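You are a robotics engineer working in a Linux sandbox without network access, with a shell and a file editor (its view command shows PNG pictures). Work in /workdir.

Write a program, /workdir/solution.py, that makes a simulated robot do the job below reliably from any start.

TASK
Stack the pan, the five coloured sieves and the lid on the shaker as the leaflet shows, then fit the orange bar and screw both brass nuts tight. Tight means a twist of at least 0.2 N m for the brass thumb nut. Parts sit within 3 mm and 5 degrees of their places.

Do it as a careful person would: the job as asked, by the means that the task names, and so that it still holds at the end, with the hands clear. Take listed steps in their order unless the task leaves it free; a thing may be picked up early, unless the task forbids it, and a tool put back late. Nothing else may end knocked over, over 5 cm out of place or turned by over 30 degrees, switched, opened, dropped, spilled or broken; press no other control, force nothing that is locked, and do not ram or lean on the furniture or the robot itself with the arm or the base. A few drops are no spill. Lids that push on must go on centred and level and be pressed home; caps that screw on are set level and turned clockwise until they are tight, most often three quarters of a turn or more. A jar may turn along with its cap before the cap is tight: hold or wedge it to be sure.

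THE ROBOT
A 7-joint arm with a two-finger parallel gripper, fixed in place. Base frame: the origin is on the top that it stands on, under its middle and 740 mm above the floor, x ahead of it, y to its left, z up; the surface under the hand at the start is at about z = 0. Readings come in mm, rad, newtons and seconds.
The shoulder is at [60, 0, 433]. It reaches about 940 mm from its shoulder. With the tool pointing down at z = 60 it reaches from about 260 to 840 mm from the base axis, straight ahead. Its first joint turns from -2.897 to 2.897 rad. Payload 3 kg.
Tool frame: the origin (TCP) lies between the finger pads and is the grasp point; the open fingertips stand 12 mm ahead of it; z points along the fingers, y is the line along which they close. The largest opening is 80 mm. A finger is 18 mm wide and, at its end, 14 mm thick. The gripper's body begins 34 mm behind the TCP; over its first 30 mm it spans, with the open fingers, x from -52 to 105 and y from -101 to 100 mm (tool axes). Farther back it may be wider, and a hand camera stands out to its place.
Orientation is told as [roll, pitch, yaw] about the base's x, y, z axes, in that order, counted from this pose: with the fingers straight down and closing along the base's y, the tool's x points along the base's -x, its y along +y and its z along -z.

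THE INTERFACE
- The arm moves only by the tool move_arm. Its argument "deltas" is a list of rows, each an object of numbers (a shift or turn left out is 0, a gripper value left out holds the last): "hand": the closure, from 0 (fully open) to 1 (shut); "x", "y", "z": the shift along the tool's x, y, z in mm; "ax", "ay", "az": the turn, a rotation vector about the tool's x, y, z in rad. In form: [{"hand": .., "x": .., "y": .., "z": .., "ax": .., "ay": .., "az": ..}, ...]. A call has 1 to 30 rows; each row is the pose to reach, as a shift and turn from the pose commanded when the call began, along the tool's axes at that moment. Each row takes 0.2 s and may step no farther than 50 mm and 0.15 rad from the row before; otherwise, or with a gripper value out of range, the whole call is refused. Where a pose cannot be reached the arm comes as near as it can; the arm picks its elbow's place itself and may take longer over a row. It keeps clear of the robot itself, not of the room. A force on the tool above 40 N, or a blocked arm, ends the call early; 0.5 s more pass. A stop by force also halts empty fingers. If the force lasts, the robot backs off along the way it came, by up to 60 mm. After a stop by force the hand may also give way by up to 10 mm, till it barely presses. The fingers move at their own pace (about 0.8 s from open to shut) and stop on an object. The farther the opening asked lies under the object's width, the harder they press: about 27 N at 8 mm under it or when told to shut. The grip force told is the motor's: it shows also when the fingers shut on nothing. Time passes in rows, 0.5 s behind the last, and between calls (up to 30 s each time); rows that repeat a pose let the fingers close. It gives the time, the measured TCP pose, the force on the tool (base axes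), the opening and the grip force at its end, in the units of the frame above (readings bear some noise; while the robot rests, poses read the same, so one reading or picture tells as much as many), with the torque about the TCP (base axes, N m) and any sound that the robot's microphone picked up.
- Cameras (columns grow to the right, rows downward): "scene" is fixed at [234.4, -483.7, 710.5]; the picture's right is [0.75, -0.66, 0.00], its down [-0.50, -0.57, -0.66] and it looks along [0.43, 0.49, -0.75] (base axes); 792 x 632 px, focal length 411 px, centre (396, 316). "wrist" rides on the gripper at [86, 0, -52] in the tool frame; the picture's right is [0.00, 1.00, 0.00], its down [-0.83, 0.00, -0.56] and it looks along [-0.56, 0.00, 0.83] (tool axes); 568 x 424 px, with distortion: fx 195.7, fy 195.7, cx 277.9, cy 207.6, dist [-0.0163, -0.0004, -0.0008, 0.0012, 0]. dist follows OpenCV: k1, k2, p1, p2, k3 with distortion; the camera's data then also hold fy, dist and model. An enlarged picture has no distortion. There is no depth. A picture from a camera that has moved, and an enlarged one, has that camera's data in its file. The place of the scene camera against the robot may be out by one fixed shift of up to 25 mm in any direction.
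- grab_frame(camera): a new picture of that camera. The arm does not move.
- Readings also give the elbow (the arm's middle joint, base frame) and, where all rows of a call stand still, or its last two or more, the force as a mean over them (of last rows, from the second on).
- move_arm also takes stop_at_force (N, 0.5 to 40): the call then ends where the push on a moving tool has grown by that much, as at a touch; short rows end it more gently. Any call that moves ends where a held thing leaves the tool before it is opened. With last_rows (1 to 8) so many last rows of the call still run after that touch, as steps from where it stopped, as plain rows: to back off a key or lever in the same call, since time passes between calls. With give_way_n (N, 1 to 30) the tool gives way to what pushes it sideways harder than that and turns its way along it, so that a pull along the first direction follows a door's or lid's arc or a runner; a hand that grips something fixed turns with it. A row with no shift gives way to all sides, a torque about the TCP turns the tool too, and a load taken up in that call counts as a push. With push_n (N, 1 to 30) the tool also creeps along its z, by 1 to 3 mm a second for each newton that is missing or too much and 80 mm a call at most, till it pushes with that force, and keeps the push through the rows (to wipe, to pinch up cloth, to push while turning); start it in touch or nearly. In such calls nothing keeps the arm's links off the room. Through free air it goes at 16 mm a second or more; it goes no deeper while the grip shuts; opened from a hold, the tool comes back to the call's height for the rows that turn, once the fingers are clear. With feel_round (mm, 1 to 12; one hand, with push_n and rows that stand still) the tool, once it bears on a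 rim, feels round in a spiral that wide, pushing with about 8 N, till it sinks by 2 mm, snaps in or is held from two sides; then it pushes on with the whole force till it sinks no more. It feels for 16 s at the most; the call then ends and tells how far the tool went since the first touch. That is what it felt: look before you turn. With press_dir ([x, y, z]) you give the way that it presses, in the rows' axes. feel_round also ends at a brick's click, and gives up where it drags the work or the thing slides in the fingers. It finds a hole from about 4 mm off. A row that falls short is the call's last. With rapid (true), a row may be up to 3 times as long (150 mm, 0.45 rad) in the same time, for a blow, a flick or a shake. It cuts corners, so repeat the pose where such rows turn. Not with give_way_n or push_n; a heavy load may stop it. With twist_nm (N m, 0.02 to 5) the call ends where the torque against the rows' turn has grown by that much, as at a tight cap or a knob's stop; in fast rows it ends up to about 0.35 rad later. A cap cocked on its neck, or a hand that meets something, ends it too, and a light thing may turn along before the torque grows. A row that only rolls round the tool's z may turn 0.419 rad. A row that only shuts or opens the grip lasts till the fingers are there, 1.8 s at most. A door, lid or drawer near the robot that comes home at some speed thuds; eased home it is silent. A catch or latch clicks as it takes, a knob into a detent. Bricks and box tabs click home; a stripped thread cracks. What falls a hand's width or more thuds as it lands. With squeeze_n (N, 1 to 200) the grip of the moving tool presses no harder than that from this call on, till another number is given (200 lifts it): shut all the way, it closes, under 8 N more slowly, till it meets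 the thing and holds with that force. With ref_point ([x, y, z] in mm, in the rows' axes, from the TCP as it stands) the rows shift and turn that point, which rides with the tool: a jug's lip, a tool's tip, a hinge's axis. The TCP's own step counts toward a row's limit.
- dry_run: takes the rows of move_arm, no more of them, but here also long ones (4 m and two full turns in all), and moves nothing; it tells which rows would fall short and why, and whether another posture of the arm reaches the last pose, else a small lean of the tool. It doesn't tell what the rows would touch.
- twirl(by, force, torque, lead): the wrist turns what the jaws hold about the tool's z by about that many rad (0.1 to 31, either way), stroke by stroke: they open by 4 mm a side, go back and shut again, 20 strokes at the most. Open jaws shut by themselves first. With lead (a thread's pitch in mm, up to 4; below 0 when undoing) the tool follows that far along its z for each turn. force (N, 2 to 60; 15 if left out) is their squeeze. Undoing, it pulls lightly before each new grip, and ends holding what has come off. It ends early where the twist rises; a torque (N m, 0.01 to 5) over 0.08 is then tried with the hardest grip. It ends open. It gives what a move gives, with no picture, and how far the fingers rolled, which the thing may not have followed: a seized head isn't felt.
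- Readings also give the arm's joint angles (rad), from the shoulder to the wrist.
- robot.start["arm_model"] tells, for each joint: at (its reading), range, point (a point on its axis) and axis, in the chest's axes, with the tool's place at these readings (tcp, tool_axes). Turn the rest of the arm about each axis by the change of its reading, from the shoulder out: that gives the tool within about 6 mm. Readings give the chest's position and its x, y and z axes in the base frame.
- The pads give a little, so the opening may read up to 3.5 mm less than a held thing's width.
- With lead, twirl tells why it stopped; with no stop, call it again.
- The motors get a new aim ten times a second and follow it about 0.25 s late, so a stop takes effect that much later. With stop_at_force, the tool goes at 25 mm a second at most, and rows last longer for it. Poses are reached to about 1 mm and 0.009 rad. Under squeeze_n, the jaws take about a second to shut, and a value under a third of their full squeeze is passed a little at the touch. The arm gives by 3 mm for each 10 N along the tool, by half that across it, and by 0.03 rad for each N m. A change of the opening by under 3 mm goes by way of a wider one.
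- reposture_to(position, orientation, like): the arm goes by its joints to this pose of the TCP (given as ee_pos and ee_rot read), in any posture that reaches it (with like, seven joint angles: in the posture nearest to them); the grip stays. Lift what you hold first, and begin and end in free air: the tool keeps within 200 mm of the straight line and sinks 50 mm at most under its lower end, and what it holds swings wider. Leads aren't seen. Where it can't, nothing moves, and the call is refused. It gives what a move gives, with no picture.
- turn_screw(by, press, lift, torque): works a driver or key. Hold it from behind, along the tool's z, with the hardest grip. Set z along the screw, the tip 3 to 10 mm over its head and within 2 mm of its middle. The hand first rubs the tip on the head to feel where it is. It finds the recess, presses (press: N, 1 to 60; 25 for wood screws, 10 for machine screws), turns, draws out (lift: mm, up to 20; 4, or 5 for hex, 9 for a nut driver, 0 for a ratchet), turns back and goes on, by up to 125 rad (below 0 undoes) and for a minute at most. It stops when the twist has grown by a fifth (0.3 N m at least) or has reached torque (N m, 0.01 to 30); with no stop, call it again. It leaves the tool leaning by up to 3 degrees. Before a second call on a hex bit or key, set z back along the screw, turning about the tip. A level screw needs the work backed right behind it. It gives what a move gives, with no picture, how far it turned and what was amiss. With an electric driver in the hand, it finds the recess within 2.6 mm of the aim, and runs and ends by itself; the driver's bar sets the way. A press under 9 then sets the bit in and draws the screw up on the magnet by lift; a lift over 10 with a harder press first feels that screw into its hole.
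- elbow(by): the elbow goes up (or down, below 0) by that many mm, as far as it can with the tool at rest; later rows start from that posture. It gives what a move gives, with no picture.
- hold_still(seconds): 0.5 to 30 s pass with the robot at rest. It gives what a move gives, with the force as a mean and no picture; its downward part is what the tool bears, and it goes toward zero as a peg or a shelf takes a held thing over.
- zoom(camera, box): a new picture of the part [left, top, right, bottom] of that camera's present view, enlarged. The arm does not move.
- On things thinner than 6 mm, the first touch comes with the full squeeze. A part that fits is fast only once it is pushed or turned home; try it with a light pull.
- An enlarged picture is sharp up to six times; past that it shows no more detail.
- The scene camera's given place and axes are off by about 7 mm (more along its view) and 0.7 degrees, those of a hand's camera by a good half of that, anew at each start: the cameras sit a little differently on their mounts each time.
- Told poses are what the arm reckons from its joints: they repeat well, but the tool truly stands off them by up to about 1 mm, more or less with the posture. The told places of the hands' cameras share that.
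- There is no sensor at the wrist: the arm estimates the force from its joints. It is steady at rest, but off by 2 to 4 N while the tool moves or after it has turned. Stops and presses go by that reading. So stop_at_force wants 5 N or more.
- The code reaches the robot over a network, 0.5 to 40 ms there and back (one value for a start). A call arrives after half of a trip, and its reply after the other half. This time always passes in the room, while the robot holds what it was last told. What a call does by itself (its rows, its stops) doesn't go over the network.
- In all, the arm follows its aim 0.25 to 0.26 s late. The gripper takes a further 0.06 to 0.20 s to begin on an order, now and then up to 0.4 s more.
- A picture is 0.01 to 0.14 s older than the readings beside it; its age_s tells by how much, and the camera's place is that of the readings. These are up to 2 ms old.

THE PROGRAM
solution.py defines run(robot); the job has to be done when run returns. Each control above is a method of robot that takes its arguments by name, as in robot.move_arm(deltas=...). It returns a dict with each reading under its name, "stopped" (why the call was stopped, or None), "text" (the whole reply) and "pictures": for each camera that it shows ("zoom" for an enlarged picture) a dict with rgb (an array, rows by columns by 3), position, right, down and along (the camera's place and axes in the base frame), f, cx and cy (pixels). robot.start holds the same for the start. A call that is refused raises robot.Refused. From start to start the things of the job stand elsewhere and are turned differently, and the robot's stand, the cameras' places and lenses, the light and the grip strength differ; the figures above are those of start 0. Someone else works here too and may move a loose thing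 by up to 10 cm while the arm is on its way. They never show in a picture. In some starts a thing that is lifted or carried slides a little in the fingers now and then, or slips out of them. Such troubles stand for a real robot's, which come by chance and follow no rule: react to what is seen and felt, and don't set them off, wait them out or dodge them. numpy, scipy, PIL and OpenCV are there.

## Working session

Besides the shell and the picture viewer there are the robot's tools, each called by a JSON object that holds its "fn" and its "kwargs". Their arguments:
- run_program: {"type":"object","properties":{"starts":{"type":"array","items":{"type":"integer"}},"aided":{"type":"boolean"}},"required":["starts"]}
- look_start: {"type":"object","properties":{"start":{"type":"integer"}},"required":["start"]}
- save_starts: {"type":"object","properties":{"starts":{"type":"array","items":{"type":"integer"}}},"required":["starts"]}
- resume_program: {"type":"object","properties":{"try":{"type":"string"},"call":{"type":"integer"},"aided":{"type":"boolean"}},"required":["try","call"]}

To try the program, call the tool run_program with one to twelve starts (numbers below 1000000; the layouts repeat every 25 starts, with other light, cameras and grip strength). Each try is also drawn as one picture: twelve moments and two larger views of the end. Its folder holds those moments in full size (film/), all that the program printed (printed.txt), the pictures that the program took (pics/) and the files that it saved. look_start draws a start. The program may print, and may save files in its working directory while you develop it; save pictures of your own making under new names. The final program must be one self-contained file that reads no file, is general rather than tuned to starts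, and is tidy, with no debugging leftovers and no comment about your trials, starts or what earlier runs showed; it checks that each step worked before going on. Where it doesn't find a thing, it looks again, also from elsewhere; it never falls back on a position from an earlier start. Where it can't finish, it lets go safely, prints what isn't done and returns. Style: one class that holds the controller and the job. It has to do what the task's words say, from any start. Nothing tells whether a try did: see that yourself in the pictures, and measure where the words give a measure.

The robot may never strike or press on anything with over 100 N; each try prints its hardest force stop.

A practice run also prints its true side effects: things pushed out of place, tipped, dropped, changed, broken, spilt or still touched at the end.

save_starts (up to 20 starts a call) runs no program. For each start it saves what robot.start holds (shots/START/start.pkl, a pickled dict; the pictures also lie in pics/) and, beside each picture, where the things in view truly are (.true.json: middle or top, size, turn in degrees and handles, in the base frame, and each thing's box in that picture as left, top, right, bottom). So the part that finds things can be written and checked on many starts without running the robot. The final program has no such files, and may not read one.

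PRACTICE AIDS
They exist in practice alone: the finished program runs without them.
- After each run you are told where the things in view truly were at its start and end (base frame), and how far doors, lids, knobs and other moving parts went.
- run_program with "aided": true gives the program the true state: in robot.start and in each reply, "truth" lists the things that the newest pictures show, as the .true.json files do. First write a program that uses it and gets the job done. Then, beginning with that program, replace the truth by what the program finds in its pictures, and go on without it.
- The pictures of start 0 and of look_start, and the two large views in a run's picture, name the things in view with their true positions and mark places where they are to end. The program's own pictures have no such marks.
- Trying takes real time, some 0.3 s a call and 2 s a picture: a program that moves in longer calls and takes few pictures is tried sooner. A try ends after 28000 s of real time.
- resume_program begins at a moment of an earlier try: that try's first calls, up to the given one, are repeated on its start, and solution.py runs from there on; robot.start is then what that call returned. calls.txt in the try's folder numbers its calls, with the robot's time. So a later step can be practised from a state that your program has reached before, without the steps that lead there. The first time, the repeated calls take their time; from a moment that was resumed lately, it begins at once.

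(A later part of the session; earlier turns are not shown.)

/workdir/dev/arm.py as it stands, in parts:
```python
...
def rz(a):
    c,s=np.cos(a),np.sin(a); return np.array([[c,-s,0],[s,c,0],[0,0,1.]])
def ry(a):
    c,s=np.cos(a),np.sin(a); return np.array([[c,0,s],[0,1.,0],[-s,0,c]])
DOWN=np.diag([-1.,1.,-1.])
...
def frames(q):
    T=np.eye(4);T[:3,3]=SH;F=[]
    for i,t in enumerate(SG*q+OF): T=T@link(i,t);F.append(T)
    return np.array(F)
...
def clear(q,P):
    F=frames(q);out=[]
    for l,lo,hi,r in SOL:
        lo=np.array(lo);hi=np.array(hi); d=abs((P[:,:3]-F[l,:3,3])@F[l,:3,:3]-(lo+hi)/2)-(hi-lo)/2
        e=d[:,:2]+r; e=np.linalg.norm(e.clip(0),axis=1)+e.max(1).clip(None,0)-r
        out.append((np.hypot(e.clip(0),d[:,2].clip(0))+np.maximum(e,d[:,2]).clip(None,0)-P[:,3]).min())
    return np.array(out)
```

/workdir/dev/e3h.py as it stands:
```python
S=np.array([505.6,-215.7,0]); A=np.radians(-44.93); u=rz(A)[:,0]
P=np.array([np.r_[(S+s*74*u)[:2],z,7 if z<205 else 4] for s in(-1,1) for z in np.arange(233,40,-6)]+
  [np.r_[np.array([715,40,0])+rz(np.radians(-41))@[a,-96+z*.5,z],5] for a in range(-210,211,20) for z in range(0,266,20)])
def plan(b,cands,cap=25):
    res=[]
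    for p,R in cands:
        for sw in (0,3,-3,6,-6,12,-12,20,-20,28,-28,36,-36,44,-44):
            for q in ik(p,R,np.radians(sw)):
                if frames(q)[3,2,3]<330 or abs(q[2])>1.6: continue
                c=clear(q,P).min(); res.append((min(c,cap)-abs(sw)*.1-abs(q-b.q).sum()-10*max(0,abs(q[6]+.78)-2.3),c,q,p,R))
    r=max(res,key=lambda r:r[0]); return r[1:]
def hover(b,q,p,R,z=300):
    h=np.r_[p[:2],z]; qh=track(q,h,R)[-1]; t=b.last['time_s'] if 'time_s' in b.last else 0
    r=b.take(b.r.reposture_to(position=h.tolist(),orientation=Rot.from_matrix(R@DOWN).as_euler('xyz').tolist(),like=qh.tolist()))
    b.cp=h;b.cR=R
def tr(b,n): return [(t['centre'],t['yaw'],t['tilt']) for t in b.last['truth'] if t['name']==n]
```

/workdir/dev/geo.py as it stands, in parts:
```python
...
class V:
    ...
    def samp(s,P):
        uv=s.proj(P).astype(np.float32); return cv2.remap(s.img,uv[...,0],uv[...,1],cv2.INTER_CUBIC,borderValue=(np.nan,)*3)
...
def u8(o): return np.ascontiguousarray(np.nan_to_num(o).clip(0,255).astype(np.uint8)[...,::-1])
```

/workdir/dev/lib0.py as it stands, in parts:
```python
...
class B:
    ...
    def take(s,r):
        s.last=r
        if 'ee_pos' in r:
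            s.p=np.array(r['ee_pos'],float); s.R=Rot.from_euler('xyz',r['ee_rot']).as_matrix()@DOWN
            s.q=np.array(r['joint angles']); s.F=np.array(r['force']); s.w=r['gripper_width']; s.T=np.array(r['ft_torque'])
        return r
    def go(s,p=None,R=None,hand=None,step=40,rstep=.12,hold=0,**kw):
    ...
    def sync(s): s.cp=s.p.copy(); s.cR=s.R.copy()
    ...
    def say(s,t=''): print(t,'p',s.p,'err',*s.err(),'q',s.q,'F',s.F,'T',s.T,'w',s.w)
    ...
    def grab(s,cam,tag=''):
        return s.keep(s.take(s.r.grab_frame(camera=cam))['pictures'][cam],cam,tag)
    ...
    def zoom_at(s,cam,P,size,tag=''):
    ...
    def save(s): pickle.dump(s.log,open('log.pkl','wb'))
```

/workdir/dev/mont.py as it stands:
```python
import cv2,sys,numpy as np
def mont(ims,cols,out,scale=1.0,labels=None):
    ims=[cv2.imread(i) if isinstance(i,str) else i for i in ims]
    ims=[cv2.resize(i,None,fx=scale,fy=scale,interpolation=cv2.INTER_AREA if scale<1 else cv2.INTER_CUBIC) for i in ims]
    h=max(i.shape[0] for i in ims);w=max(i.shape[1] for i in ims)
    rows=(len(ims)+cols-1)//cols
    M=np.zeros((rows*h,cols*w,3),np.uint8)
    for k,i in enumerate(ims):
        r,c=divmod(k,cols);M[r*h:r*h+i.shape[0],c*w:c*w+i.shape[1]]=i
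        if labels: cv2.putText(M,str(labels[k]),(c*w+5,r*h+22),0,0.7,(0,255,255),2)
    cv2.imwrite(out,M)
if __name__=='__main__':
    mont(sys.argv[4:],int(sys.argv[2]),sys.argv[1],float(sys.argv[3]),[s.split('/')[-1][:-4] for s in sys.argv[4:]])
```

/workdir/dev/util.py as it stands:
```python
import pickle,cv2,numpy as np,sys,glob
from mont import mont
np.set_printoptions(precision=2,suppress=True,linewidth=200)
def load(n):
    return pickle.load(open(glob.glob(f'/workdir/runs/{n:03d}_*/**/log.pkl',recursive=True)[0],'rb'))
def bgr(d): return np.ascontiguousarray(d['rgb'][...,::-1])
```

{"fn": "run_program", "kwargs": {"starts": [50,75,100,125,150,175,200,225], "aided": true}}

```text
start 50: the program ran to its end; ended at 165 s after 109 calls; force stops 1, the hardest at 40 N; side effects: none; picture: runs/008_start50/film.png
truly, at the start (base frame, mm): sieve pan middle [783.0, -360.0, 15.0], turned -37.0 degrees; blue sieve middle [342.0, -127.0, 15.0], turned -66.0 degrees; green sieve middle [471.0, -380.0, 15.0], turned 76.0 degrees; yellow sieve middle [466.0, -35.0, 15.0], turned -47.0 degrees; red sieve middle [368.0, -300.0, 15.0], turned -70.0 degrees; black sieve middle [359.0, 67.0, 15.0], turned -6.0 degrees; sieve lid middle [684.0, -278.0, 14.0], turned -150.0 degrees; clamp bar middle [587.0, -116.0, 6.0], turned -73.0 degrees; brass thumb nut middle [592.0, -399.0, 7.0], turned -113.0 degrees; brass thumb nut middle [630.0, -445.0, 7.0], turned -101.0 degrees; sieve leaflet middle [715.0, 40.0, 133.0], turned -41.0 degrees; yellow t-shirt middle [277.0, 234.0, 35.0], its own corners (two of the hem, then the upper outer ends) [[337.0, 288.0, 2.0], [296.0, 221.0, 1.0], [195.0, 292.0, 1.0], [371.0, 225.0, 3.0]], the middle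 of its top edge [174.0, 206.0, 2.0], 17% lying open
truly, at the end (base frame, mm): sieve pan middle [783.0, -360.0, 15.0], turned -37.0 degrees; blue sieve middle [341.0, -126.0, 15.0], turned -67.0 degrees; green sieve middle [471.0, -379.0, 15.0], turned 77.0 degrees; yellow sieve middle [383.0, -39.0, 15.0], turned -46.0 degrees; red sieve middle [367.0, -300.0, 15.0], turned -69.0 degrees; black sieve middle [358.0, 66.0, 15.0], turned -2.0 degrees; sieve lid middle [683.0, -278.0, 14.0], turned -150.0 degrees; clamp bar middle [587.0, -117.0, 6.0], turned -73.0 degrees; brass thumb nut middle [592.0, -399.0, 7.0], turned -113.0 degrees; brass thumb nut middle [629.0, -444.0, 7.0], turned -102.0 degrees; bearing bar middle [772.0, -468.0, 15.0], turned -45.0 degrees; bearing bar middle [806.0, -502.0, 15.0], turned -45.0 degrees; black thumb nut middle [873.0, -421.0, 7.0], turned -45.0 degrees; drip pan middle [849.0, -587.0, 9.0], turned -45.0 degrees; black thumb nut middle [916.0, -378.0, 7.0], turned -45.0 degrees; paint chute middle [916.0, -527.0, 9.0], turned -45.0 degrees

start 75: the program ran to its end; ended at 159 s after 106 calls; force stops 0; side effects: none; picture: runs/008_start75/film.png
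truly, at the start (base frame, mm): sieve pan middle [783.0, -360.0, 15.0], turned -37.0 degrees; blue sieve middle [342.0, -127.0, 15.0], turned -66.0 degrees; green sieve middle [471.0, -380.0, 15.0], turned 76.0 degrees; yellow sieve middle [466.0, -35.0, 15.0], turned -47.0 degrees; red sieve middle [368.0, -300.0, 15.0], turned -70.0 degrees; black sieve middle [359.0, 67.0, 15.0], turned -6.0 degrees; sieve lid middle [684.0, -278.0, 14.0], turned -150.0 degrees; clamp bar middle [587.0, -116.0, 6.0], turned -73.0 degrees; brass thumb nut middle [592.0, -399.0, 7.0], turned -113.0 degrees; brass thumb nut middle [630.0, -445.0, 7.0], turned -101.0 degrees
truly, at the end (base frame, mm): sieve pan middle [783.0, -360.0, 15.0], turned -37.0 degrees; blue sieve middle [342.0, -127.0, 15.0], turned -66.0 degrees; green sieve middle [466.0, -353.0, 15.0], turned 84.0 degrees; yellow sieve middle [466.0, -35.0, 15.0], turned -45.0 degrees; red sieve middle [365.0, -274.0, 15.0], turned -69.0 degrees; black sieve middle [360.0, 67.0, 15.0], turned -7.0 degrees; sieve lid middle [684.0, -278.0, 14.0], turned -150.0 degrees; clamp bar middle [587.0, -116.0, 6.0], turned -73.0 degrees; brass thumb nut middle [592.0, -399.0, 7.0], turned -113.0 degrees; brass thumb nut middle [630.0, -445.0, 7.0], turned -103.0 degrees; bearing bar middle [772.0, -468.0, 15.0], turned -45.0 degrees; bearing bar middle [806.0, -502.0, 15.0], turned -45.0 degrees; black thumb nut middle [873.0, -421.0, 7.0], turned -45.0 degrees; drip pan middle [849.0, -587.0, 9.0], turned -45.0 degrees; black thumb nut middle [916.0, -378.0, 7.0], turned -45.0 degrees; paint chute middle [916.0, -527.0, 9.0], turned -45.0 degrees

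start 100: the program ran to its end; ended at 171 s after 109 calls; force stops 0; side effects: none; picture: runs/008_start100/film.png
truly, at the start (base frame, mm): sieve pan middle [783.0, -360.0, 15.0], turned -37.0 degrees; blue sieve middle [342.0, -127.0, 15.0], turned -66.0 degrees; green sieve middle [471.0, -380.0, 15.0], turned 76.0 degrees; yellow sieve middle [466.0, -35.0, 15.0], turned -47.0 degrees; red sieve middle [368.0, -300.0, 15.0], turned -70.0 degrees; black sieve middle [359.0, 67.0, 15.0], turned -6.0 degrees; sieve lid middle [684.0, -278.0, 14.0], turned -150.0 degrees; clamp bar middle [587.0, -116.0, 6.0], turned -73.0 degrees; brass thumb nut middle [592.0, -399.0, 7.0], turned -113.0 degrees; brass thumb nut middle [630.0, -445.0, 7.0], turned -101.0 degrees
truly, at the end (base frame, mm): sieve pan middle [783.0, -360.0, 15.0], turned -37.0 degrees; blue sieve middle [341.0, -126.0, 15.0], turned -66.0 degrees; green sieve middle [471.0, -380.0, 15.0], turned 76.0 degrees; yellow sieve middle [466.0, -35.0, 15.0], turned -47.0 degrees; red sieve middle [305.0, -231.0, 15.0], turned -64.0 degrees; black sieve middle [359.0, 67.0, 15.0], turned -7.0 degrees; sieve lid middle [684.0, -277.0, 14.0], turned -150.0 degrees; clamp bar middle [587.0, -116.0, 6.0], turned -73.0 degrees; brass thumb nut middle [592.0, -399.0, 7.0], turned -113.0 degrees; brass thumb nut middle [630.0, -444.0, 7.0], turned -101.0 degrees; bearing bar middle [772.0, -468.0, 15.0], turned -45.0 degrees; bearing bar middle [806.0, -502.0, 15.0], turned -45.0 degrees; black thumb nut middle [873.0, -421.0, 7.0], turned -45.0 degrees; drip pan middle [849.0, -587.0, 9.0], turned -45.0 degrees; black thumb nut middle [916.0, -378.0, 7.0], turned -45.0 degrees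; paint chute middle [916.0, -527.0, 9.0], turned -45.0 degrees

start 125: the program ran to its end; ended at 166 s after 109 calls; force stops 1, the hardest at 40 N; side effects: none; picture: runs/008_start125/film.png
truly, at the start (base frame, mm): sieve pan middle [783.0, -360.0, 15.0], turned -37.0 degrees; blue sieve middle [342.0, -127.0, 15.0], turned -66.0 degrees; green sieve middle [471.0, -380.0, 15.0], turned 76.0 degrees; yellow sieve middle [466.0, -35.0, 15.0], turned -47.0 degrees; red sieve middle [368.0, -300.0, 15.0], turned -70.0 degrees; black sieve middle [359.0, 67.0, 15.0], turned -6.0 degrees; sieve lid middle [684.0, -278.0, 14.0], turned -150.0 degrees; clamp bar middle [587.0, -116.0, 6.0], turned -73.0 degrees; brass thumb nut middle [592.0, -399.0, 7.0], turned -113.0 degrees; brass thumb nut middle [630.0, -445.0, 7.0], turned -101.0 degrees
truly, at the end (base frame, mm): sieve pan middle [783.0, -360.0, 15.0], turned -37.0 degrees; blue sieve middle [341.0, -128.0, 15.0], turned -65.0 degrees; green sieve middle [471.0, -381.0, 15.0], turned 77.0 degrees; yellow sieve middle [466.0, -35.0, 15.0], turned -47.0 degrees; red sieve middle [368.0, -300.0, 15.0], turned -70.0 degrees; black sieve middle [359.0, 67.0, 15.0], turned -6.0 degrees; sieve lid middle [684.0, -278.0, 14.0], turned -150.0 degrees; clamp bar middle [587.0, -117.0, 6.0], turned -73.0 degrees; brass thumb nut middle [592.0, -399.0, 7.0], turned -113.0 degrees; brass thumb nut middle [630.0, -445.0, 7.0], turned -101.0 degrees; bearing bar middle [772.0, -468.0, 15.0], turned -45.0 degrees; bearing bar middle [806.0, -502.0, 15.0], turned -45.0 degrees; black thumb nut middle [873.0, -421.0, 7.0], turned -45.0 degrees; drip pan middle [849.0, -587.0, 9.0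], turned -45.0 degrees; black thumb nut middle [916.0, -378.0, 7.0], turned -45.0 degrees; paint chute middle [916.0, -527.0, 9.0], turned -45.0 degrees

start 150: the program ran to its end; ended at 183 s after 115 calls; force stops 0; side effects: none; picture: runs/008_start150/film.png
truly, at the start (base frame, mm): sieve pan middle [783.0, -360.0, 15.0], turned -37.0 degrees; blue sieve middle [342.0, -127.0, 15.0], turned -66.0 degrees; green sieve middle [471.0, -380.0, 15.0], turned 76.0 degrees; yellow sieve middle [466.0, -35.0, 15.0], turned -47.0 degrees; red sieve middle [368.0, -300.0, 15.0], turned -70.0 degrees; black sieve middle [359.0, 67.0, 15.0], turned -6.0 degrees; sieve lid middle [684.0, -278.0, 14.0], turned -150.0 degrees; clamp bar middle [587.0, -116.0, 6.0], turned -73.0 degrees; brass thumb nut middle [592.0, -399.0, 7.0], turned -113.0 degrees; brass thumb nut middle [630.0, -445.0, 7.0], turned -101.0 degrees; sieve leaflet middle [715.0, 40.0, 133.0], turned -41.0 degrees
truly, at the end (base frame, mm): sieve pan middle [783.0, -360.0, 15.0], turned -37.0 degrees; blue sieve middle [342.0, -127.0, 15.0], turned -66.0 degrees; green sieve middle [471.0, -380.0, 15.0], turned 76.0 degrees; yellow sieve middle [466.0, -35.0, 15.0], turned -47.0 degrees; red sieve middle [369.0, -300.0, 15.0], turned -70.0 degrees; black sieve middle [359.0, 67.0, 15.0], turned -7.0 degrees; sieve lid middle [684.0, -278.0, 14.0], turned -150.0 degrees; clamp bar middle [587.0, -117.0, 6.0], turned -73.0 degrees; brass thumb nut middle [592.0, -399.0, 7.0], turned -113.0 degrees; brass thumb nut middle [630.0, -445.0, 7.0], turned -102.0 degrees; bearing bar middle [772.0, -468.0, 15.0], turned -45.0 degrees; bearing bar middle [806.0, -502.0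, 15.0], turned -45.0 degrees; black thumb nut middle [873.0, -421.0, 7.0], turned -45.0 degrees; drip pan middle [849.0, -587.0, 9.0], turned -45.0 degrees; black thumb nut middle [916.0, -378.0, 7.0], turned -45.0 degrees; paint chute middle [916.0, -527.0, 9.0], turned -45.0 degrees

start 175: the program ran to its end; ended at 174 s after 109 calls; force stops 1, the hardest at 40 N; side effects: none; picture: runs/008_start175/film.png
truly, at the start (base frame, mm): sieve pan middle [783.0, -360.0, 15.0], turned -37.0 degrees; blue sieve middle [342.0, -127.0, 15.0], turned -66.0 degrees; green sieve middle [471.0, -380.0, 15.0], turned 76.0 degrees; yellow sieve middle [466.0, -35.0, 15.0], turned -47.0 degrees; red sieve middle [368.0, -300.0, 15.0], turned -70.0 degrees; black sieve middle [359.0, 67.0, 15.0], turned -6.0 degrees; sieve lid middle [684.0, -278.0, 14.0], turned -150.0 degrees; clamp bar middle [587.0, -116.0, 6.0], turned -73.0 degrees; brass thumb nut middle [592.0, -399.0, 7.0], turned -113.0 degrees; brass thumb nut middle [630.0, -445.0, 7.0], turned -101.0 degrees
truly, at the end (base frame, mm): sieve pan middle [783.0, -360.0, 15.0], turned -37.0 degrees; blue sieve middle [342.0, -127.0, 15.0], turned -67.0 degrees; green sieve middle [471.0, -380.0, 15.0], turned 78.0 degrees; yellow sieve middle [466.0, -36.0, 15.0], turned -46.0 degrees; red sieve middle [367.0, -300.0, 15.0], turned -71.0 degrees; black sieve middle [359.0, 67.0, 15.0], turned -6.0 degrees; sieve lid middle [684.0, -278.0, 14.0], turned -150.0 degrees; clamp bar middle [587.0, -116.0, 6.0], turned -73.0 degrees; brass thumb nut middle [592.0, -399.0, 7.0], turned -113.0 degrees; brass thumb nut middle [630.0, -445.0, 7.0], turned -101.0 degrees; bearing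 bar middle [772.0, -468.0, 15.0], turned -45.0 degrees; bearing bar middle [806.0, -502.0, 15.0], turned -45.0 degrees; black thumb nut middle [873.0, -421.0, 7.0], turned -45.0 degrees; drip pan middle [849.0, -587.0, 9.0], turned -45.0 degrees; black thumb nut middle [916.0, -378.0, 7.0], turned -45.0 degrees; paint chute middle [916.0, -527.0, 9.0], turned -45.0 degrees

start 200: the program ran to its end; ended at 171 s after 107 calls; force stops 0; side effects: none; picture: runs/008_start200/film.png
truly, at the start (base frame, mm): sieve pan middle [783.0, -360.0, 15.0], turned -37.0 degrees; blue sieve middle [342.0, -127.0, 15.0], turned -66.0 degrees; green sieve middle [471.0, -380.0, 15.0], turned 76.0 degrees; yellow sieve middle [466.0, -35.0, 15.0], turned -47.0 degrees; red sieve middle [368.0, -300.0, 15.0], turned -70.0 degrees; black sieve middle [359.0, 67.0, 15.0], turned -6.0 degrees; sieve lid middle [684.0, -278.0, 14.0], turned -150.0 degrees; clamp bar middle [587.0, -116.0, 6.0], turned -73.0 degrees; brass thumb nut middle [592.0, -399.0, 7.0], turned -113.0 degrees; brass thumb nut middle [630.0, -445.0, 7.0], turned -101.0 degrees
truly, at the end (base frame, mm): sieve pan middle [783.0, -360.0, 15.0], turned -37.0 degrees; blue sieve middle [341.0, -127.0, 15.0], turned -64.0 degrees; green sieve middle [469.0, -380.0, 15.0], turned 76.0 degrees; yellow sieve middle [466.0, -35.0, 15.0], turned -42.0 degrees; red sieve middle [296.0, -237.0, 15.0], turned -78.0 degrees; black sieve middle [359.0, 67.0, 15.0], turned -3.0 degrees; sieve lid middle [684.0, -278.0, 14.0], turned -150.0 degrees; clamp bar middle [586.0, -116.0, 6.0], turned -73.0 degrees; brass thumb nut middle [592.0, -399.0, 7.0], turned -113.0 degrees; brass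 thumb nut middle [630.0, -445.0, 7.0], turned -100.0 degrees; bearing bar middle [772.0, -468.0, 15.0], turned -45.0 degrees; bearing bar middle [806.0, -502.0, 15.0], turned -45.0 degrees; black thumb nut middle [873.0, -421.0, 7.0], turned -45.0 degrees; drip pan middle [849.0, -587.0, 9.0], turned -45.0 degrees; black thumb nut middle [916.0, -378.0, 7.0], turned -45.0 degrees; paint chute middle [916.0, -527.0, 9.0], turned -45.0 degrees

start 225: the program ran to its end; ended at 167 s after 109 calls; force stops 1, the hardest at 40 N; side effects: none; picture: runs/008_start225/film.png
truly, at the start (base frame, mm): sieve pan middle [783.0, -360.0, 15.0], turned -37.0 degrees; blue sieve middle [342.0, -127.0, 15.0], turned -66.0 degrees; green sieve middle [471.0, -380.0, 15.0], turned 76.0 degrees; yellow sieve middle [466.0, -35.0, 15.0], turned -47.0 degrees; red sieve middle [368.0, -300.0, 15.0], turned -70.0 degrees; black sieve middle [359.0, 67.0, 15.0], turned -6.0 degrees; sieve lid middle [684.0, -278.0, 14.0], turned -150.0 degrees; clamp bar middle [587.0, -116.0, 6.0], turned -73.0 degrees; brass thumb nut middle [592.0, -399.0, 7.0], turned -113.0 degrees; brass thumb nut middle [630.0, -445.0, 7.0], turned -101.0 degrees
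truly, at the end (base frame, mm): sieve pan middle [783.0, -360.0, 15.0], turned -37.0 degrees; blue sieve middle [341.0, -127.0, 15.0], turned -65.0 degrees; green sieve middle [470.0, -380.0, 15.0], turned 77.0 degrees; yellow sieve middle [466.0, -35.0, 15.0], turned -46.0 degrees; red sieve middle [367.0, -300.0, 15.0], turned -71.0 degrees; black sieve middle [358.0, 67.0, 15.0], turned -6.0 degrees; sieve lid middle [685.0, -278.0, 14.0], turned -150.0 degrees; clamp bar middle [608.0, -138.0, 6.0], turned -73.0 degrees; brass thumb nut middle [592.0, -399.0, 7.0], turned -113.0 degrees; brass thumb nut middle [630.0, -445.0, 7.0], turned -102.0 degrees; bearing bar middle [772.0, -468.0, 15.0], turned -45.0 degrees; bearing bar middle [806.0, -502.0, 15.0], turned -45.0 degrees; black thumb nut middle [873.0, -421.0, 7.0], turned -45.0 degrees; drip pan middle [849.0, -587.0, 9.0], turned -45.0 degrees; black thumb nut middle [916.0, -378.0, 7.0], turned -45.0 degrees; paint chute middle [916.0, -527.0, 9.0], turned -45.0 degrees
```

```bash
cd /workdir; cat runs/008_*/out.txt | grep -A12 -m1 SHORT | cut -c1-250; for d in runs/008_*; do echo $d $(grep -c '^\(sieve\|blue\|green\|yell\|red\|black\|clamp\|brass\)' $d/out.txt); grep 'DROP\|STOP' $d/out.txt | sed 's/\.0//g; s/the held.*//' | cut -c1-300; done
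```

```text
SHORT [-0.12  1.22 -0.59  1.51  0.92  0.72 -2.18] [ 0.08  0.69 -0.88  1.7   0.61  1.04 -2.04] time_s: 151.7
ee_pos: [591.6, -400.1, 50.1]
ee_rot: [0.005, 0.002, 1.044]
force: [-0.5, -0.8, -0.8]
ft_torque: [0.03, 0.07, -0.12]
gripper_width: 47.4
finger_force: 0.0
joint angles: [-0.117, 1.127, -0.597, 1.564, 0.857, 0.737, -2.155]
elbow: [366.9, -83.0, 507.1]
joints allow a turn about the tool's z of: [4.363, -2.443]
the forearm leant on something, up to 21 N
chest position: [-0.1, -0.0, 433.0]
chest axes: [[1.0, 0.0, -0.0001], [0.0, 1.0, 0.0001], [0.0001, -0.0001, 1.0]]
runs/008_start100 8
STOP stopped in row 7: the arm was blocked; the commanded pose is now the measured one
runs/008_start125 8
STOP stopped in row 7: the force on the tool passed its limit at 40 N (the readings are from after the stop); the commanded pose is now the measured one
runs/008_start150 9
STOP stopped in row 2: the arm was blocked (forearm on something outside); the commanded pose is now the measured one
STOP stopped in row 7: the arm was blocked; the commanded pose is now the measured one
brass thu 0 26.7 [([592, -399, 7], -113, 0), ([630, -445, 7], -101, 0)] 0 270 0 [([592, -399, 7], -113, 0), ([630, -445, 7], -101, 0)] 1 33 0 [([592, -399, 7], -113, 0), ([630, -445, 7], -101, 0)] DROP [([592, -399, 7], -113, 0), ([630, -445, 7], -101, 0)]
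runs/008_start175 8
STOP stopped in row 7: the force on the tool passed its limit at 40 N (the readings are from after the stop); the commanded pose is now the measured one
runs/008_start200 8
STOP stopped in row 7: 
green sie 1.9 35 [([471, -380, 15], 77, 0)] 0 270 1.9 [([470, -379, 285], 77, 0)] 1 51 0 [([469, -380, 15], 76, 0)] DROP [([469, -380, 15], 76, 0)]
STOP stopped in row 2: the arm was blocked (forearm on something outside); the commanded pose is now the measured one
runs/008_start225 8
STOP stopped in row 7: the force on the tool passed its limit at 40 N (the readings are from after the stop); the commanded pose is now the measured one
runs/008_start50 8
STOP stopped in row 3: the force on the tool passed its limit at 40 N (the readings are from after the stop); the commanded pose is now the measured one
STOP stopped in row 7: the arm was blocked; the commanded pose is now the measured one
runs/008_start75 8
STOP stopped in row 2: 
STOP stopped in row 7: 
red sieve 2.1 30.9 [([368, -301, 15], -71, 0)] 0 214 0 [([365, -274, 15], -69, 0)] DROP [([365, -274, 15], -69, 0)]
STOP stopped in row 7: the arm was blocked; the commanded pose is now the measured one
```

```bash
cd /workdir; cat runs/008_*/out.txt | grep -A12 SHORT | grep 'joint angles\|leant\|short\|ee_pos' | cut -c1-200|head -30; cat dev/lib0.py dev/arm.py dev/e3h.py > dev/tmp.py; cd dev; python3 -c "
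from tmp import *
q=np.array([-0.117, 1.127, -0.597, 1.564, 0.857, 0.737, -2.155]);print(clear(q,P));F=frames(q)
for t in (P[0],P[33]):
  print(t,[ (t[:3]-F[l,:3,3])@F[l,:3,:3] for l in (3,4,5)])
"; python3 mont.py a.png 4 0.55 ../runs/008_start100/film/{08,09,10,11}*
```

```text
ee_pos: [591.6, -400.1, 50.1]
joint angles: [-0.117, 1.127, -0.597, 1.564, 0.857, 0.737, -2.155]
the forearm leant on something, up to 21 N
ee_pos: [592.3, -398.4, 50.8]
joint angles: [-0.122, 1.119, -0.586, 1.569, 0.853, 0.731, -2.162]
the forearm leant on something, up to 19 N
ee_pos: [591.2, -399.1, 50.2]
joint angles: [-0.117, 1.124, -0.595, 1.567, 0.853, 0.737, -2.154]
the forearm leant on something, up to 18 N
ee_pos: [594.2, -403.0, 49.2]
joint angles: [-0.129, 1.127, -0.583, 1.559, 0.85, 0.717, -2.154]
the forearm leant on something, up to 24 N
ee_pos: [592.5, -399.3, 51.9]
joint angles: [-0.12, 1.119, -0.59, 1.569, 0.848, 0.731, -2.157]
the forearm leant on something, up to 28 N
ee_pos: [591.2, -399.3, 53.1]
joint angles: [-0.11, 1.121, -0.604, 1.571, 0.859, 0.74, 0.986]
the forearm leant on something, up to 41 N
ee_pos: [591.4, -399.8, 49.8]
joint angles: [-0.127, 1.121, -0.585, 1.564, 0.836, 0.731, -2.15]
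the forearm leant on something, up to 43 N
[ 68.31  83.67 179.57 140.65  85.64 112.18  82.28  -0.76  39.08  26.83 106.11 219.61]
[ 453.21 -163.44  233.      4.  ] [array([  33.84,  277.56, -104.13]), array([ 154.88,  -19.77, -106.44]), array([-186.22,  -25.27,   19.77])]
[ 557.99 -267.96  233.      4.  ] [array([-70.53, 371.03, -56.45]), array([ 50.51,  27.91, -12.97]), array([-46.12, -24.34, -27.91])]
```

```bash
cd /workdir; cat > dev/e5.py <<'E'
import builtins
def run(robot):
    global print
    f=open('out.txt','w'); print=lambda *a: builtins.print(*a,file=f,flush=True)
    b=B(robot); T={t['name']:t for t in robot.start['truth']}; sc=robot.start['pictures']['scene']
    for k,n in enumerate(['sieve pan','blue sieve','green sieve','yellow sieve','red sieve','black sieve','sieve lid','clamp bar','brass thumb nut']):
        c=np.array(T[n]['centre']); off,gz,op=(37,28,.55) if k<6 else (0,24,.4) if k==6 else (0,14.5,.4); c[2]=gz
        ys=np.radians(np.arange(0,360,10)) if k!=7 else np.radians([T[n]['yaw']+.35,T[n]['yaw']+180.35])
        cl,q,p,R=plan(b,[(c+o*rz(y)[:,1],rz(y)@DOWN) for y in ys for o in {off,-off}]); o=(p-c)@R[:,1]; print(n,cl,q,o)
        b.go(hand=op); hover(b,q,p,R); b.go(p+[0,0,30]); b.go(p,step=10,hold=1)
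        b.go(hand=1.); b.go(p+[0,0,270]); 
        if k in(0,1,6,8):
            b.zoom_at('wrist',b.p-o*b.R[:,1]-[0,0,10],100 if k<8 else 40,'held')
            C=sc['position']+330*sc['along']; C[2]=max(C[2],400); d=C-sc['position']; d/=np.linalg.norm(d)
            y=np.cross([0,0,-1],-d); y/=np.linalg.norm(y); Rv=np.c_[-d,y,np.cross(-d,y)]
            b.go([*b.cp[:2],400]); b.take(robot.reposture_to(position=C.tolist(),orientation=Rot.from_matrix(Rv@DOWN).as_euler('xyz').tolist())); b.sync()
            for t in (0,.5): b.go(C,Rv@ry(t)); b.zoom_at('scene',b.p-o*b.R[:,1]+10*b.R[:,2],110 if k<8 else 70,'side')
            b.go(C,rz(np.arctan2(d[1],d[0]))@DOWN)
        c=S+[0,0,36+24*k+gz if k<7 else 208+gz] if k<8 else S-74*u+[0,0,236+gz]
        ys=A+np.radians(np.arange(0,360,10) if k!=7 else [0,180])
        cl,q,p,R=plan(b,[(c+o*rz(y)[:,1],rz(y)@DOWN) for y in ys]); print('  place',cl,q)
        hover(b,q,p,R); b.go(p+[0,0,12 if k!=7 else 40],hold=2); b.grab('wrist'); print('  ',tr(b,n))
        if k==8: break
        if k==7: b.go(p+[0,0,25],step=1.5); b.say('  mid'); b.go(p+[0,0,5],step=3); b.say('  mid')
        b.go(p-[0,0,2],step=1.5,hold=2); b.say('  down'); print('   dz',b.p[2]-p[2],tr(b,n))
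        b.go(hand=.8 if k<6 else .5); b.go(np.r_[b.cp[:2],300]); print('  ',[t for t in b.last['truth'] if t['name']==n])
    b.save()
E
cat dev/lib0.py dev/arm.py dev/e3h.py dev/e5.py > solution.py
```

```text
(no output)
```

{"fn": "run_program", "kwargs": {"starts": [175], "aided": true}}

```text
start 175: the program ran to its end; ended at 212 s after 140 calls; force stops 0; side effects: sv nut1 is still touched; picture: runs/009_start175/film.png
truly, at the start (base frame, mm): sieve pan middle [783.0, -360.0, 15.0], turned -37.0 degrees; blue sieve middle [342.0, -127.0, 15.0], turned -66.0 degrees; green sieve middle [471.0, -380.0, 15.0], turned 76.0 degrees; yellow sieve middle [466.0, -35.0, 15.0], turned -47.0 degrees; red sieve middle [368.0, -300.0, 15.0], turned -70.0 degrees; black sieve middle [359.0, 67.0, 15.0], turned -6.0 degrees; sieve lid middle [684.0, -278.0, 14.0], turned -150.0 degrees; clamp bar middle [587.0, -116.0, 6.0], turned -73.0 degrees; brass thumb nut middle [592.0, -399.0, 7.0], turned -113.0 degrees; brass thumb nut middle [630.0, -445.0, 7.0], turned -101.0 degrees
truly, at the end (base frame, mm): sieve pan middle [720.0, -380.0, 15.0], turned -41.0 degrees; blue sieve middle [506.0, -215.0, 51.0], turned -63.0 degrees; green sieve middle [506.0, -215.0, 75.0], turned 90.0 degrees; yellow sieve middle [506.0, -215.0, 99.0], turned -53.0 degrees; red sieve middle [505.0, -215.0, 123.0], turned -56.0 degrees; black sieve middle [359.0, 67.0, 15.0], turned -6.0 degrees; sieve lid middle [505.0, -215.0, 146.0], turned -164.0 degrees; clamp bar middle [506.0, -216.0, 214.0], turned -45.0 degrees; brass thumb nut middle [592.0, -399.0, 7.0], turned -113.0 degrees; brass thumb nut middle [453.0, -163.0, 255.0], turned -125.0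 degrees; sieve leaflet middle [715.0, 40.0, 133.0], turned -41.0 degrees
```

```bash
cd /workdir; sed -e 's/ q \[[^]]*\]//' -e 's/\.0\b//g' runs/009*/out.txt | grep -v place | cut -c1-170; tail -3 runs/009*/calls.txt; cd dev;  python3 -c "
from util import *
L=load(9)
mont([cv2.resize(bgr(d),(568,440)) for d in L if d['tag']],6,'a.png',.56)"
```

```text
sieve pan 46.44440877967422 [-0.44  1.51  0.    0.63 -0.    1.01 -0.96] 36.999999999999986
   [([720, -380, 15], -41, 0)]
  down p [ 479.5 -241.8   61.9] err [ 0.03  0.09 -0.1 ] [ 2.12 -2.12 -1.42] F [-1.9  1.1 -2.7] T [-0.07 -0.49 -0.45] w 0
   dz -2.1000000000000014 [([720, -380, 15], -41, 0)]
   [{'name': 'sieve pan', 'centre': [720, -380, 15], 'size': [78, 78, 30], 'yaw': -41, 'tilt': 0, 'foot_top_z': [0, 30]}]
blue sieve 62.24021132068552 [-0.54  0.69  0.    2.81  0.   -0.36 -2.81] 36.99999999999999
   [([505, -216, 87], -63, 0)]
  down p [ 479.7 -242.3   86.3] err [ 0.23 -0.41  0.3 ] [-0.    2.83 -0.41] F [-0.9 -0.8 -2.2] T [ 0.13 -0.41 -0.47] w 2.6
   dz -1.7000000000000028 [([506, -217, 73], -63, 0)]
   [{'name': 'blue sieve', 'centre': [506, -215, 51], 'size': [78, 78, 30], 'yaw': -63, 'tilt': 0, 'foot_top_z': [36, 66]}]
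green sieve 49.27935571211559 [-0.81  0.82  0.    2.07  0.    0.25 -2.9 ] 36.99999999999998
   [([505, -216, 111], 90, 0)]
  down p [ 479.7 -241.8  110.3] err [0.23 0.09 0.3 ] [ 1.42 -1.41  0.58] F [-4.3  1.5 -2.9] T [-0.1  -0.57 -0.62] w 2.9
   dz -1.7000000000000028 [([506, -216, 98], 90, 0)]
   [{'name': 'green sieve', 'centre': [506, -215, 75], 'size': [78, 78, 30], 'yaw': 90, 'tilt': 0, 'foot_top_z': [60, 90]}]
yellow sieve 43.760848796809825 [-0.16  0.68  0.    2.58  0.   -0.12 -2.61] 36.99999999999999
   [([505, -216, 135], -51, 0)]
  down p [ 479.2 -242.   133.8] err [-0.27 -0.11 -0.2 ] [ 0.    0.   -3.42] F [-4.   1.8 -0.9] T [-0.21 -0.51 -0.56] w 2.4
   dz -2.1999999999999886 [([505, -216, 121], -51, 0)]
   [{'name': 'yellow sieve', 'centre': [506, -215, 99], 'size': [78, 78, 30], 'yaw': -52, 'tilt': 0, 'foot_top_z': [84, 114]}]
red sieve 58.677046544219806 [-0.86  0.7   0.    2.48  0.   -0.04 -2.95] 36.99999999999998
   [([505, -215, 159], -53, 0)]
  down p [ 480.  -241.6  157.9] err [ 0.53  0.29 -0.1 ] [-2.12  2.12  0.58] F [-2.9  0.8 -4. ] T [-0.06 -0.7  -0.51] w 2.2
   dz -2.0999999999999943 [([506, -216, 145], -54, 0)]
   [{'name': 'red sieve', 'centre': [505, -215, 123], 'size': [78, 78, 30], 'yaw': -56, 'tilt': 0, 'foot_top_z': [108, 138]}]
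black sieve 98.66430033383891 [ 0.1   0.69  0.    2.81  0.   -0.36 -2.86] 36.99999999999999
   [([359, 67, 15], -6, 0)]
  down p [ 479.3 -242.5  182.2] err [-0.17 -0.61  0.2 ] [-0.    2.83  0.59] F [-3.   0.6 -1.3] T [-0.1  -0.54 -0.58] w 0
   dz -1.8000000000000114 [([359, 67, 15], -6, 0)]
   [{'name': 'black sieve', 'centre': [359, 67, 15], 'size': [78, 78, 30], 'yaw': -6, 'tilt': 0, 'foot_top_z': [0, 30]}]
sieve lid 28.871156078355824 [ 0.14  1.28 -0.69  1.42  0.99  0.81 -2.83] 0
   [([505, -215, 205], -164, 0)]
  down p [ 505.5 -215.4  201.9] err [-0.1  0.3 -0.1] [4.98 0.44 0.72] F [-0.5  0.7 -1.5] T [-0.17 -0.18 -0.53] w 23.3
   dz -2.0999999999999943 [([505, -215, 191], -164, 0)]
   [{'name': 'sieve lid', 'centre': [505, -215, 146], 'size': [78, 78, 27], 'yaw': -164, 'tilt': 0, 'foot_top_z': [132, 159]}]
clamp bar 24.270116731431486 [-0.16  0.85 -0.04  2.08  0.14  0.21 -2.19] 0
   [([505, -216, 254], -45, 0)]
  mid p [ 505.3 -215.6  247.5] err [-0.3  0.1  0. ] [-0.    2.83 -1.41] F [-2.7  0.1 -4.1] T [ 0.07 -0.33 -0.48] w 23.5
  mid p [ 505.6 -215.9  227.7] err [ 0.  -0.2  0.2] [-0.    2.83 -1.41] F [-1.6  1.3 -3.8] T [-0.12 -0.4  -0.6 ] w 23.5
  down p [ 505.7 -215.5  221.9] err [0.1 0.2 1.4] [-4.24 -1.42 -1.42] F [-3.4  0.   0.3] T [-0.08 -0.68 -0.48] w 23.5
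   dz -0.5999999999999943 [([506, -216, 214], -45, 0)]
   [{'name': 'clamp bar', 'centre': [506, -216, 214], 'size': [180, 24, 12], 'yaw': -45, 'tilt': 0, 'foot_top_z': [208, 220]}]
brass thumb nut 28.61291663912563 [-0.26  1.35 -0.58  1.18  0.81  0.84 -2.76] 0
   [([592, -399, 7], -113, 0), ([453, -163, 255], -125, 0)]
138 210.8 s reposture_to
139 211.9 s move_arm
140 211.9 s grab_frame
```

View /workdir/dev/a.png

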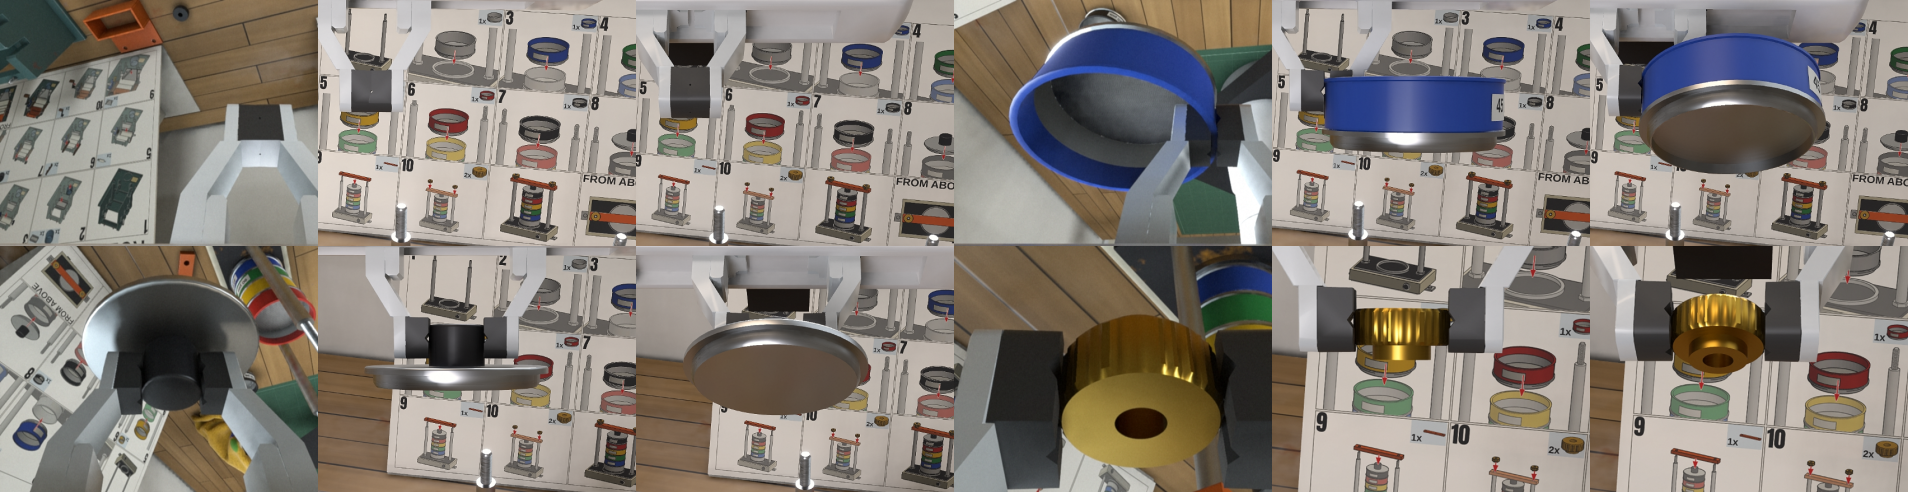

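```bash
cd /workdir; cat > dev/e6.py <<'E'
def ex(r): return [l for l in r['text'].split('\n') if not l.startswith(('ee_','force','ft_','gripper','joint','elbow','chest'))]
def run(robot):
    b=B(robot); n='brass thumb nut'
    b.go(b.cp-[0,0,8],step=2,hold=2)
    for i in range(5):
        b.go(b.cp-[0,0,1.5],step=1.5,hold=2); print(b.p,b.F,tr(b,n)[1])
    for by in (3,31,31,31,31):
        r=b.take(robot.twirl(by=by,force=15,torque=.35,lead=1.25)); print(b.p,b.F,b.T,b.w,b.q[6],tr(b,n)[1],ex(r))
    print([t for t in r['truth'] if t['name']==n])
E
cat dev/lib0.py dev/arm.py dev/e3h.py dev/e6.py > solution.py; grep -n reposture runs/009*/calls.txt | tr '\n' ' '; cd dev; python3 -c "
from geo import *
L=[d for d in load(9) if d['tag']=='side']
ims=[]
for k,o,h in((2,37,45),(4,0,45),(6,0,45)):
    d=L[k];v=V(d);a,b=np.meshgrid(np.arange(-50,50,1/15),np.arange(-12,36,1/15)); im=u8(v.samp(d['p']+np.dstack([0*a,-a-o,b])@d['R'].T))
    im[::30,::30]=(0,255,0);im[1::150,::3]=(0,255,0);im[::3,1::150]=(0,255,0); ims.append(im)
mont(ims,1,'a.png',.6667)"
```

```text
2:2 4.2 s reposture_to 9:9 15.2 s reposture_to 16:16 22.8 s reposture_to 23:23 35.0 s reposture_to 30:30 46.8 s reposture_to 36:36 54.3 s reposture_to 43:43 65.0 s reposture_to 48:48 72.9 s reposture_to 55:55 84.4 s reposture_to 60:60 92.5 s reposture_to 67:67 103.1 s reposture_to 72:72 111.6 s reposture_to 79:79 122.5 s reposture_to 84:84 134.0 s reposture_to 91:91 145.8 s reposture_to 98:98 156.6 s reposture_to 104:104 163.1 s reposture_to 111:111 171.8 s reposture_to 116:116 179.8 s reposture_to 125:125 193.2 s reposture_to 132:132 203.8 s reposture_to 138:138 210.8 s reposture_to 
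```

{"fn": "resume_program", "kwargs": {"try": "009_start175", "call": 140, "aided": true}}

```text
start 175: the program ran to its end; ended at 465 s after 11 calls; force stops 0; side effects: none; picture: runs/010_start175/film.png
truly, at the start (base frame, mm): sieve pan middle [783.0, -360.0, 15.0], turned -37.0 degrees; blue sieve middle [342.0, -127.0, 15.0], turned -66.0 degrees; green sieve middle [471.0, -380.0, 15.0], turned 76.0 degrees; yellow sieve middle [466.0, -35.0, 15.0], turned -47.0 degrees; red sieve middle [368.0, -300.0, 15.0], turned -70.0 degrees; black sieve middle [359.0, 67.0, 15.0], turned -6.0 degrees; sieve lid middle [684.0, -278.0, 14.0], turned -150.0 degrees; clamp bar middle [587.0, -116.0, 6.0], turned -73.0 degrees; brass thumb nut middle [592.0, -399.0, 7.0], turned -113.0 degrees; brass thumb nut middle [630.0, -445.0, 7.0], turned -101.0 degrees
truly, at the end (base frame, mm): sieve pan middle [720.0, -380.0, 15.0], turned -41.0 degrees; blue sieve middle [506.0, -215.0, 51.0], turned -63.0 degrees; green sieve middle [506.0, -215.0, 75.0], turned 90.0 degrees; yellow sieve middle [506.0, -215.0, 99.0], turned -53.0 degrees; red sieve middle [506.0, -215.0, 123.0], turned -56.0 degrees; black sieve middle [359.0, 67.0, 15.0], turned -6.0 degrees; sieve lid middle [506.0, -215.0, 146.0], turned -165.0 degrees; clamp bar middle [505.0, -216.0, 214.0], turned -45.0 degrees; brass thumb nut middle [592.0, -399.0, 7.0], turned -113.0 degrees; brass thumb nut middle [453.0, -163.0, 227.0], turned 39.0 degrees; sieve leaflet middle [715.0, 40.0, 133.0], turned -41.0 degrees
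[ 453.2 -163.3  253. ] [-3.   1.7 -0.4] ([453.0, -163.0, 245.0], -126.0, 0)
[ 453.2 -163.3  251.7] [-3.   1.5  0. ] ([453.0, -163.0, 244.0], -126.0, 0)
[ 453.2 -163.4  250.1] [-1.9  1.6 -0.6] ([453.0, -163.0, 243.0], -126.0, 0)
[ 453.2 -163.4  248.5] [-1.9  2.4 -0.2] ([453.0, -163.0, 241.0], -126.0, 0)
[ 453.3 -163.3  247. ] [-1.5  2.4  0. ] ([453.0, -163.0, 239.0], -126.0, 0)
[ 452.8 -162.8  246. ] [3.9 2.6 3.8] [-0.78  0.33  0.28] 41.0 1.297 ([453.0, -163.0, 234.0], 63.0, 0) ['time_s: 227.8', 'mean force: [3.74, 2.57, 3.69]', 'finger_force: 0.1', 'fingers rolled: 3.002', 'strokes: 2']
[ 453.2 -163.3  242.4] [3.4 1.2 3.4] [-0.37  0.24  0.12] 40.8 1.651 ([453.0, -163.0, 231.0], -133.0, 0) ['time_s: 287.9', 'mean force: [3.4, 1.14, 3.37]', 'finger_force: 0.1', 'fingers rolled: 16.057', 'strokes: 6']
[ 453.3 -163.   238.1] [ 5.1 -1.   3.3] [-0.27  0.55  0.12] 40.8 1.672 ([453.0, -163.0, 228.0], 48.0, 0) ['time_s: 348.1', 'mean force: [5.01, -0.77, 3.21]', 'finger_force: 0.1', 'fingers rolled: 15.708', 'strokes: 6']
[ 453.4 -162.9  235.8] [1.3 1.8 1.7] [-0.3  -0.02  0.01] 41.0 0.365 ([453.0, -163.0, 227.0], 42.0, 0) ['time_s: 396.0', 'mean force: [1.33, 1.6, 1.78]', 'finger_force: 0.1', 'fingers rolled: 7.435', 'strokes: 5', 'stopped: the twist at the wrist rose to the torque asked for']
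[ 453.1 -163.   236.3] [ 5.3 -0.8  1.9] [-0.12  0.48  0.21] 41.5 1.604 ([453.0, -163.0, 227.0], 39.0, 0) ['time_s: 464.8', 'mean force: [5.12, -1.15, 1.72]', 'finger_force: 0.2', 'fingers rolled: 16.93', 'strokes: 6']
[{'name': 'brass thumb nut', 'centre': [592.0, -399.0, 7.0], 'size': [27.0, 27.0, 14.0], 'yaw': -113.0, 'tilt': 0, 'foot_top_z': [0.0, 14.0]}, {'name': 'brass thumb nut', 'centre': [453.0, -163.0, 227.0], 'size': [27.0, 27.0, 14.0], 'yaw': 39.0, 'tilt': 0, 'foot_top_z': [220.0, 234.0]}]
```

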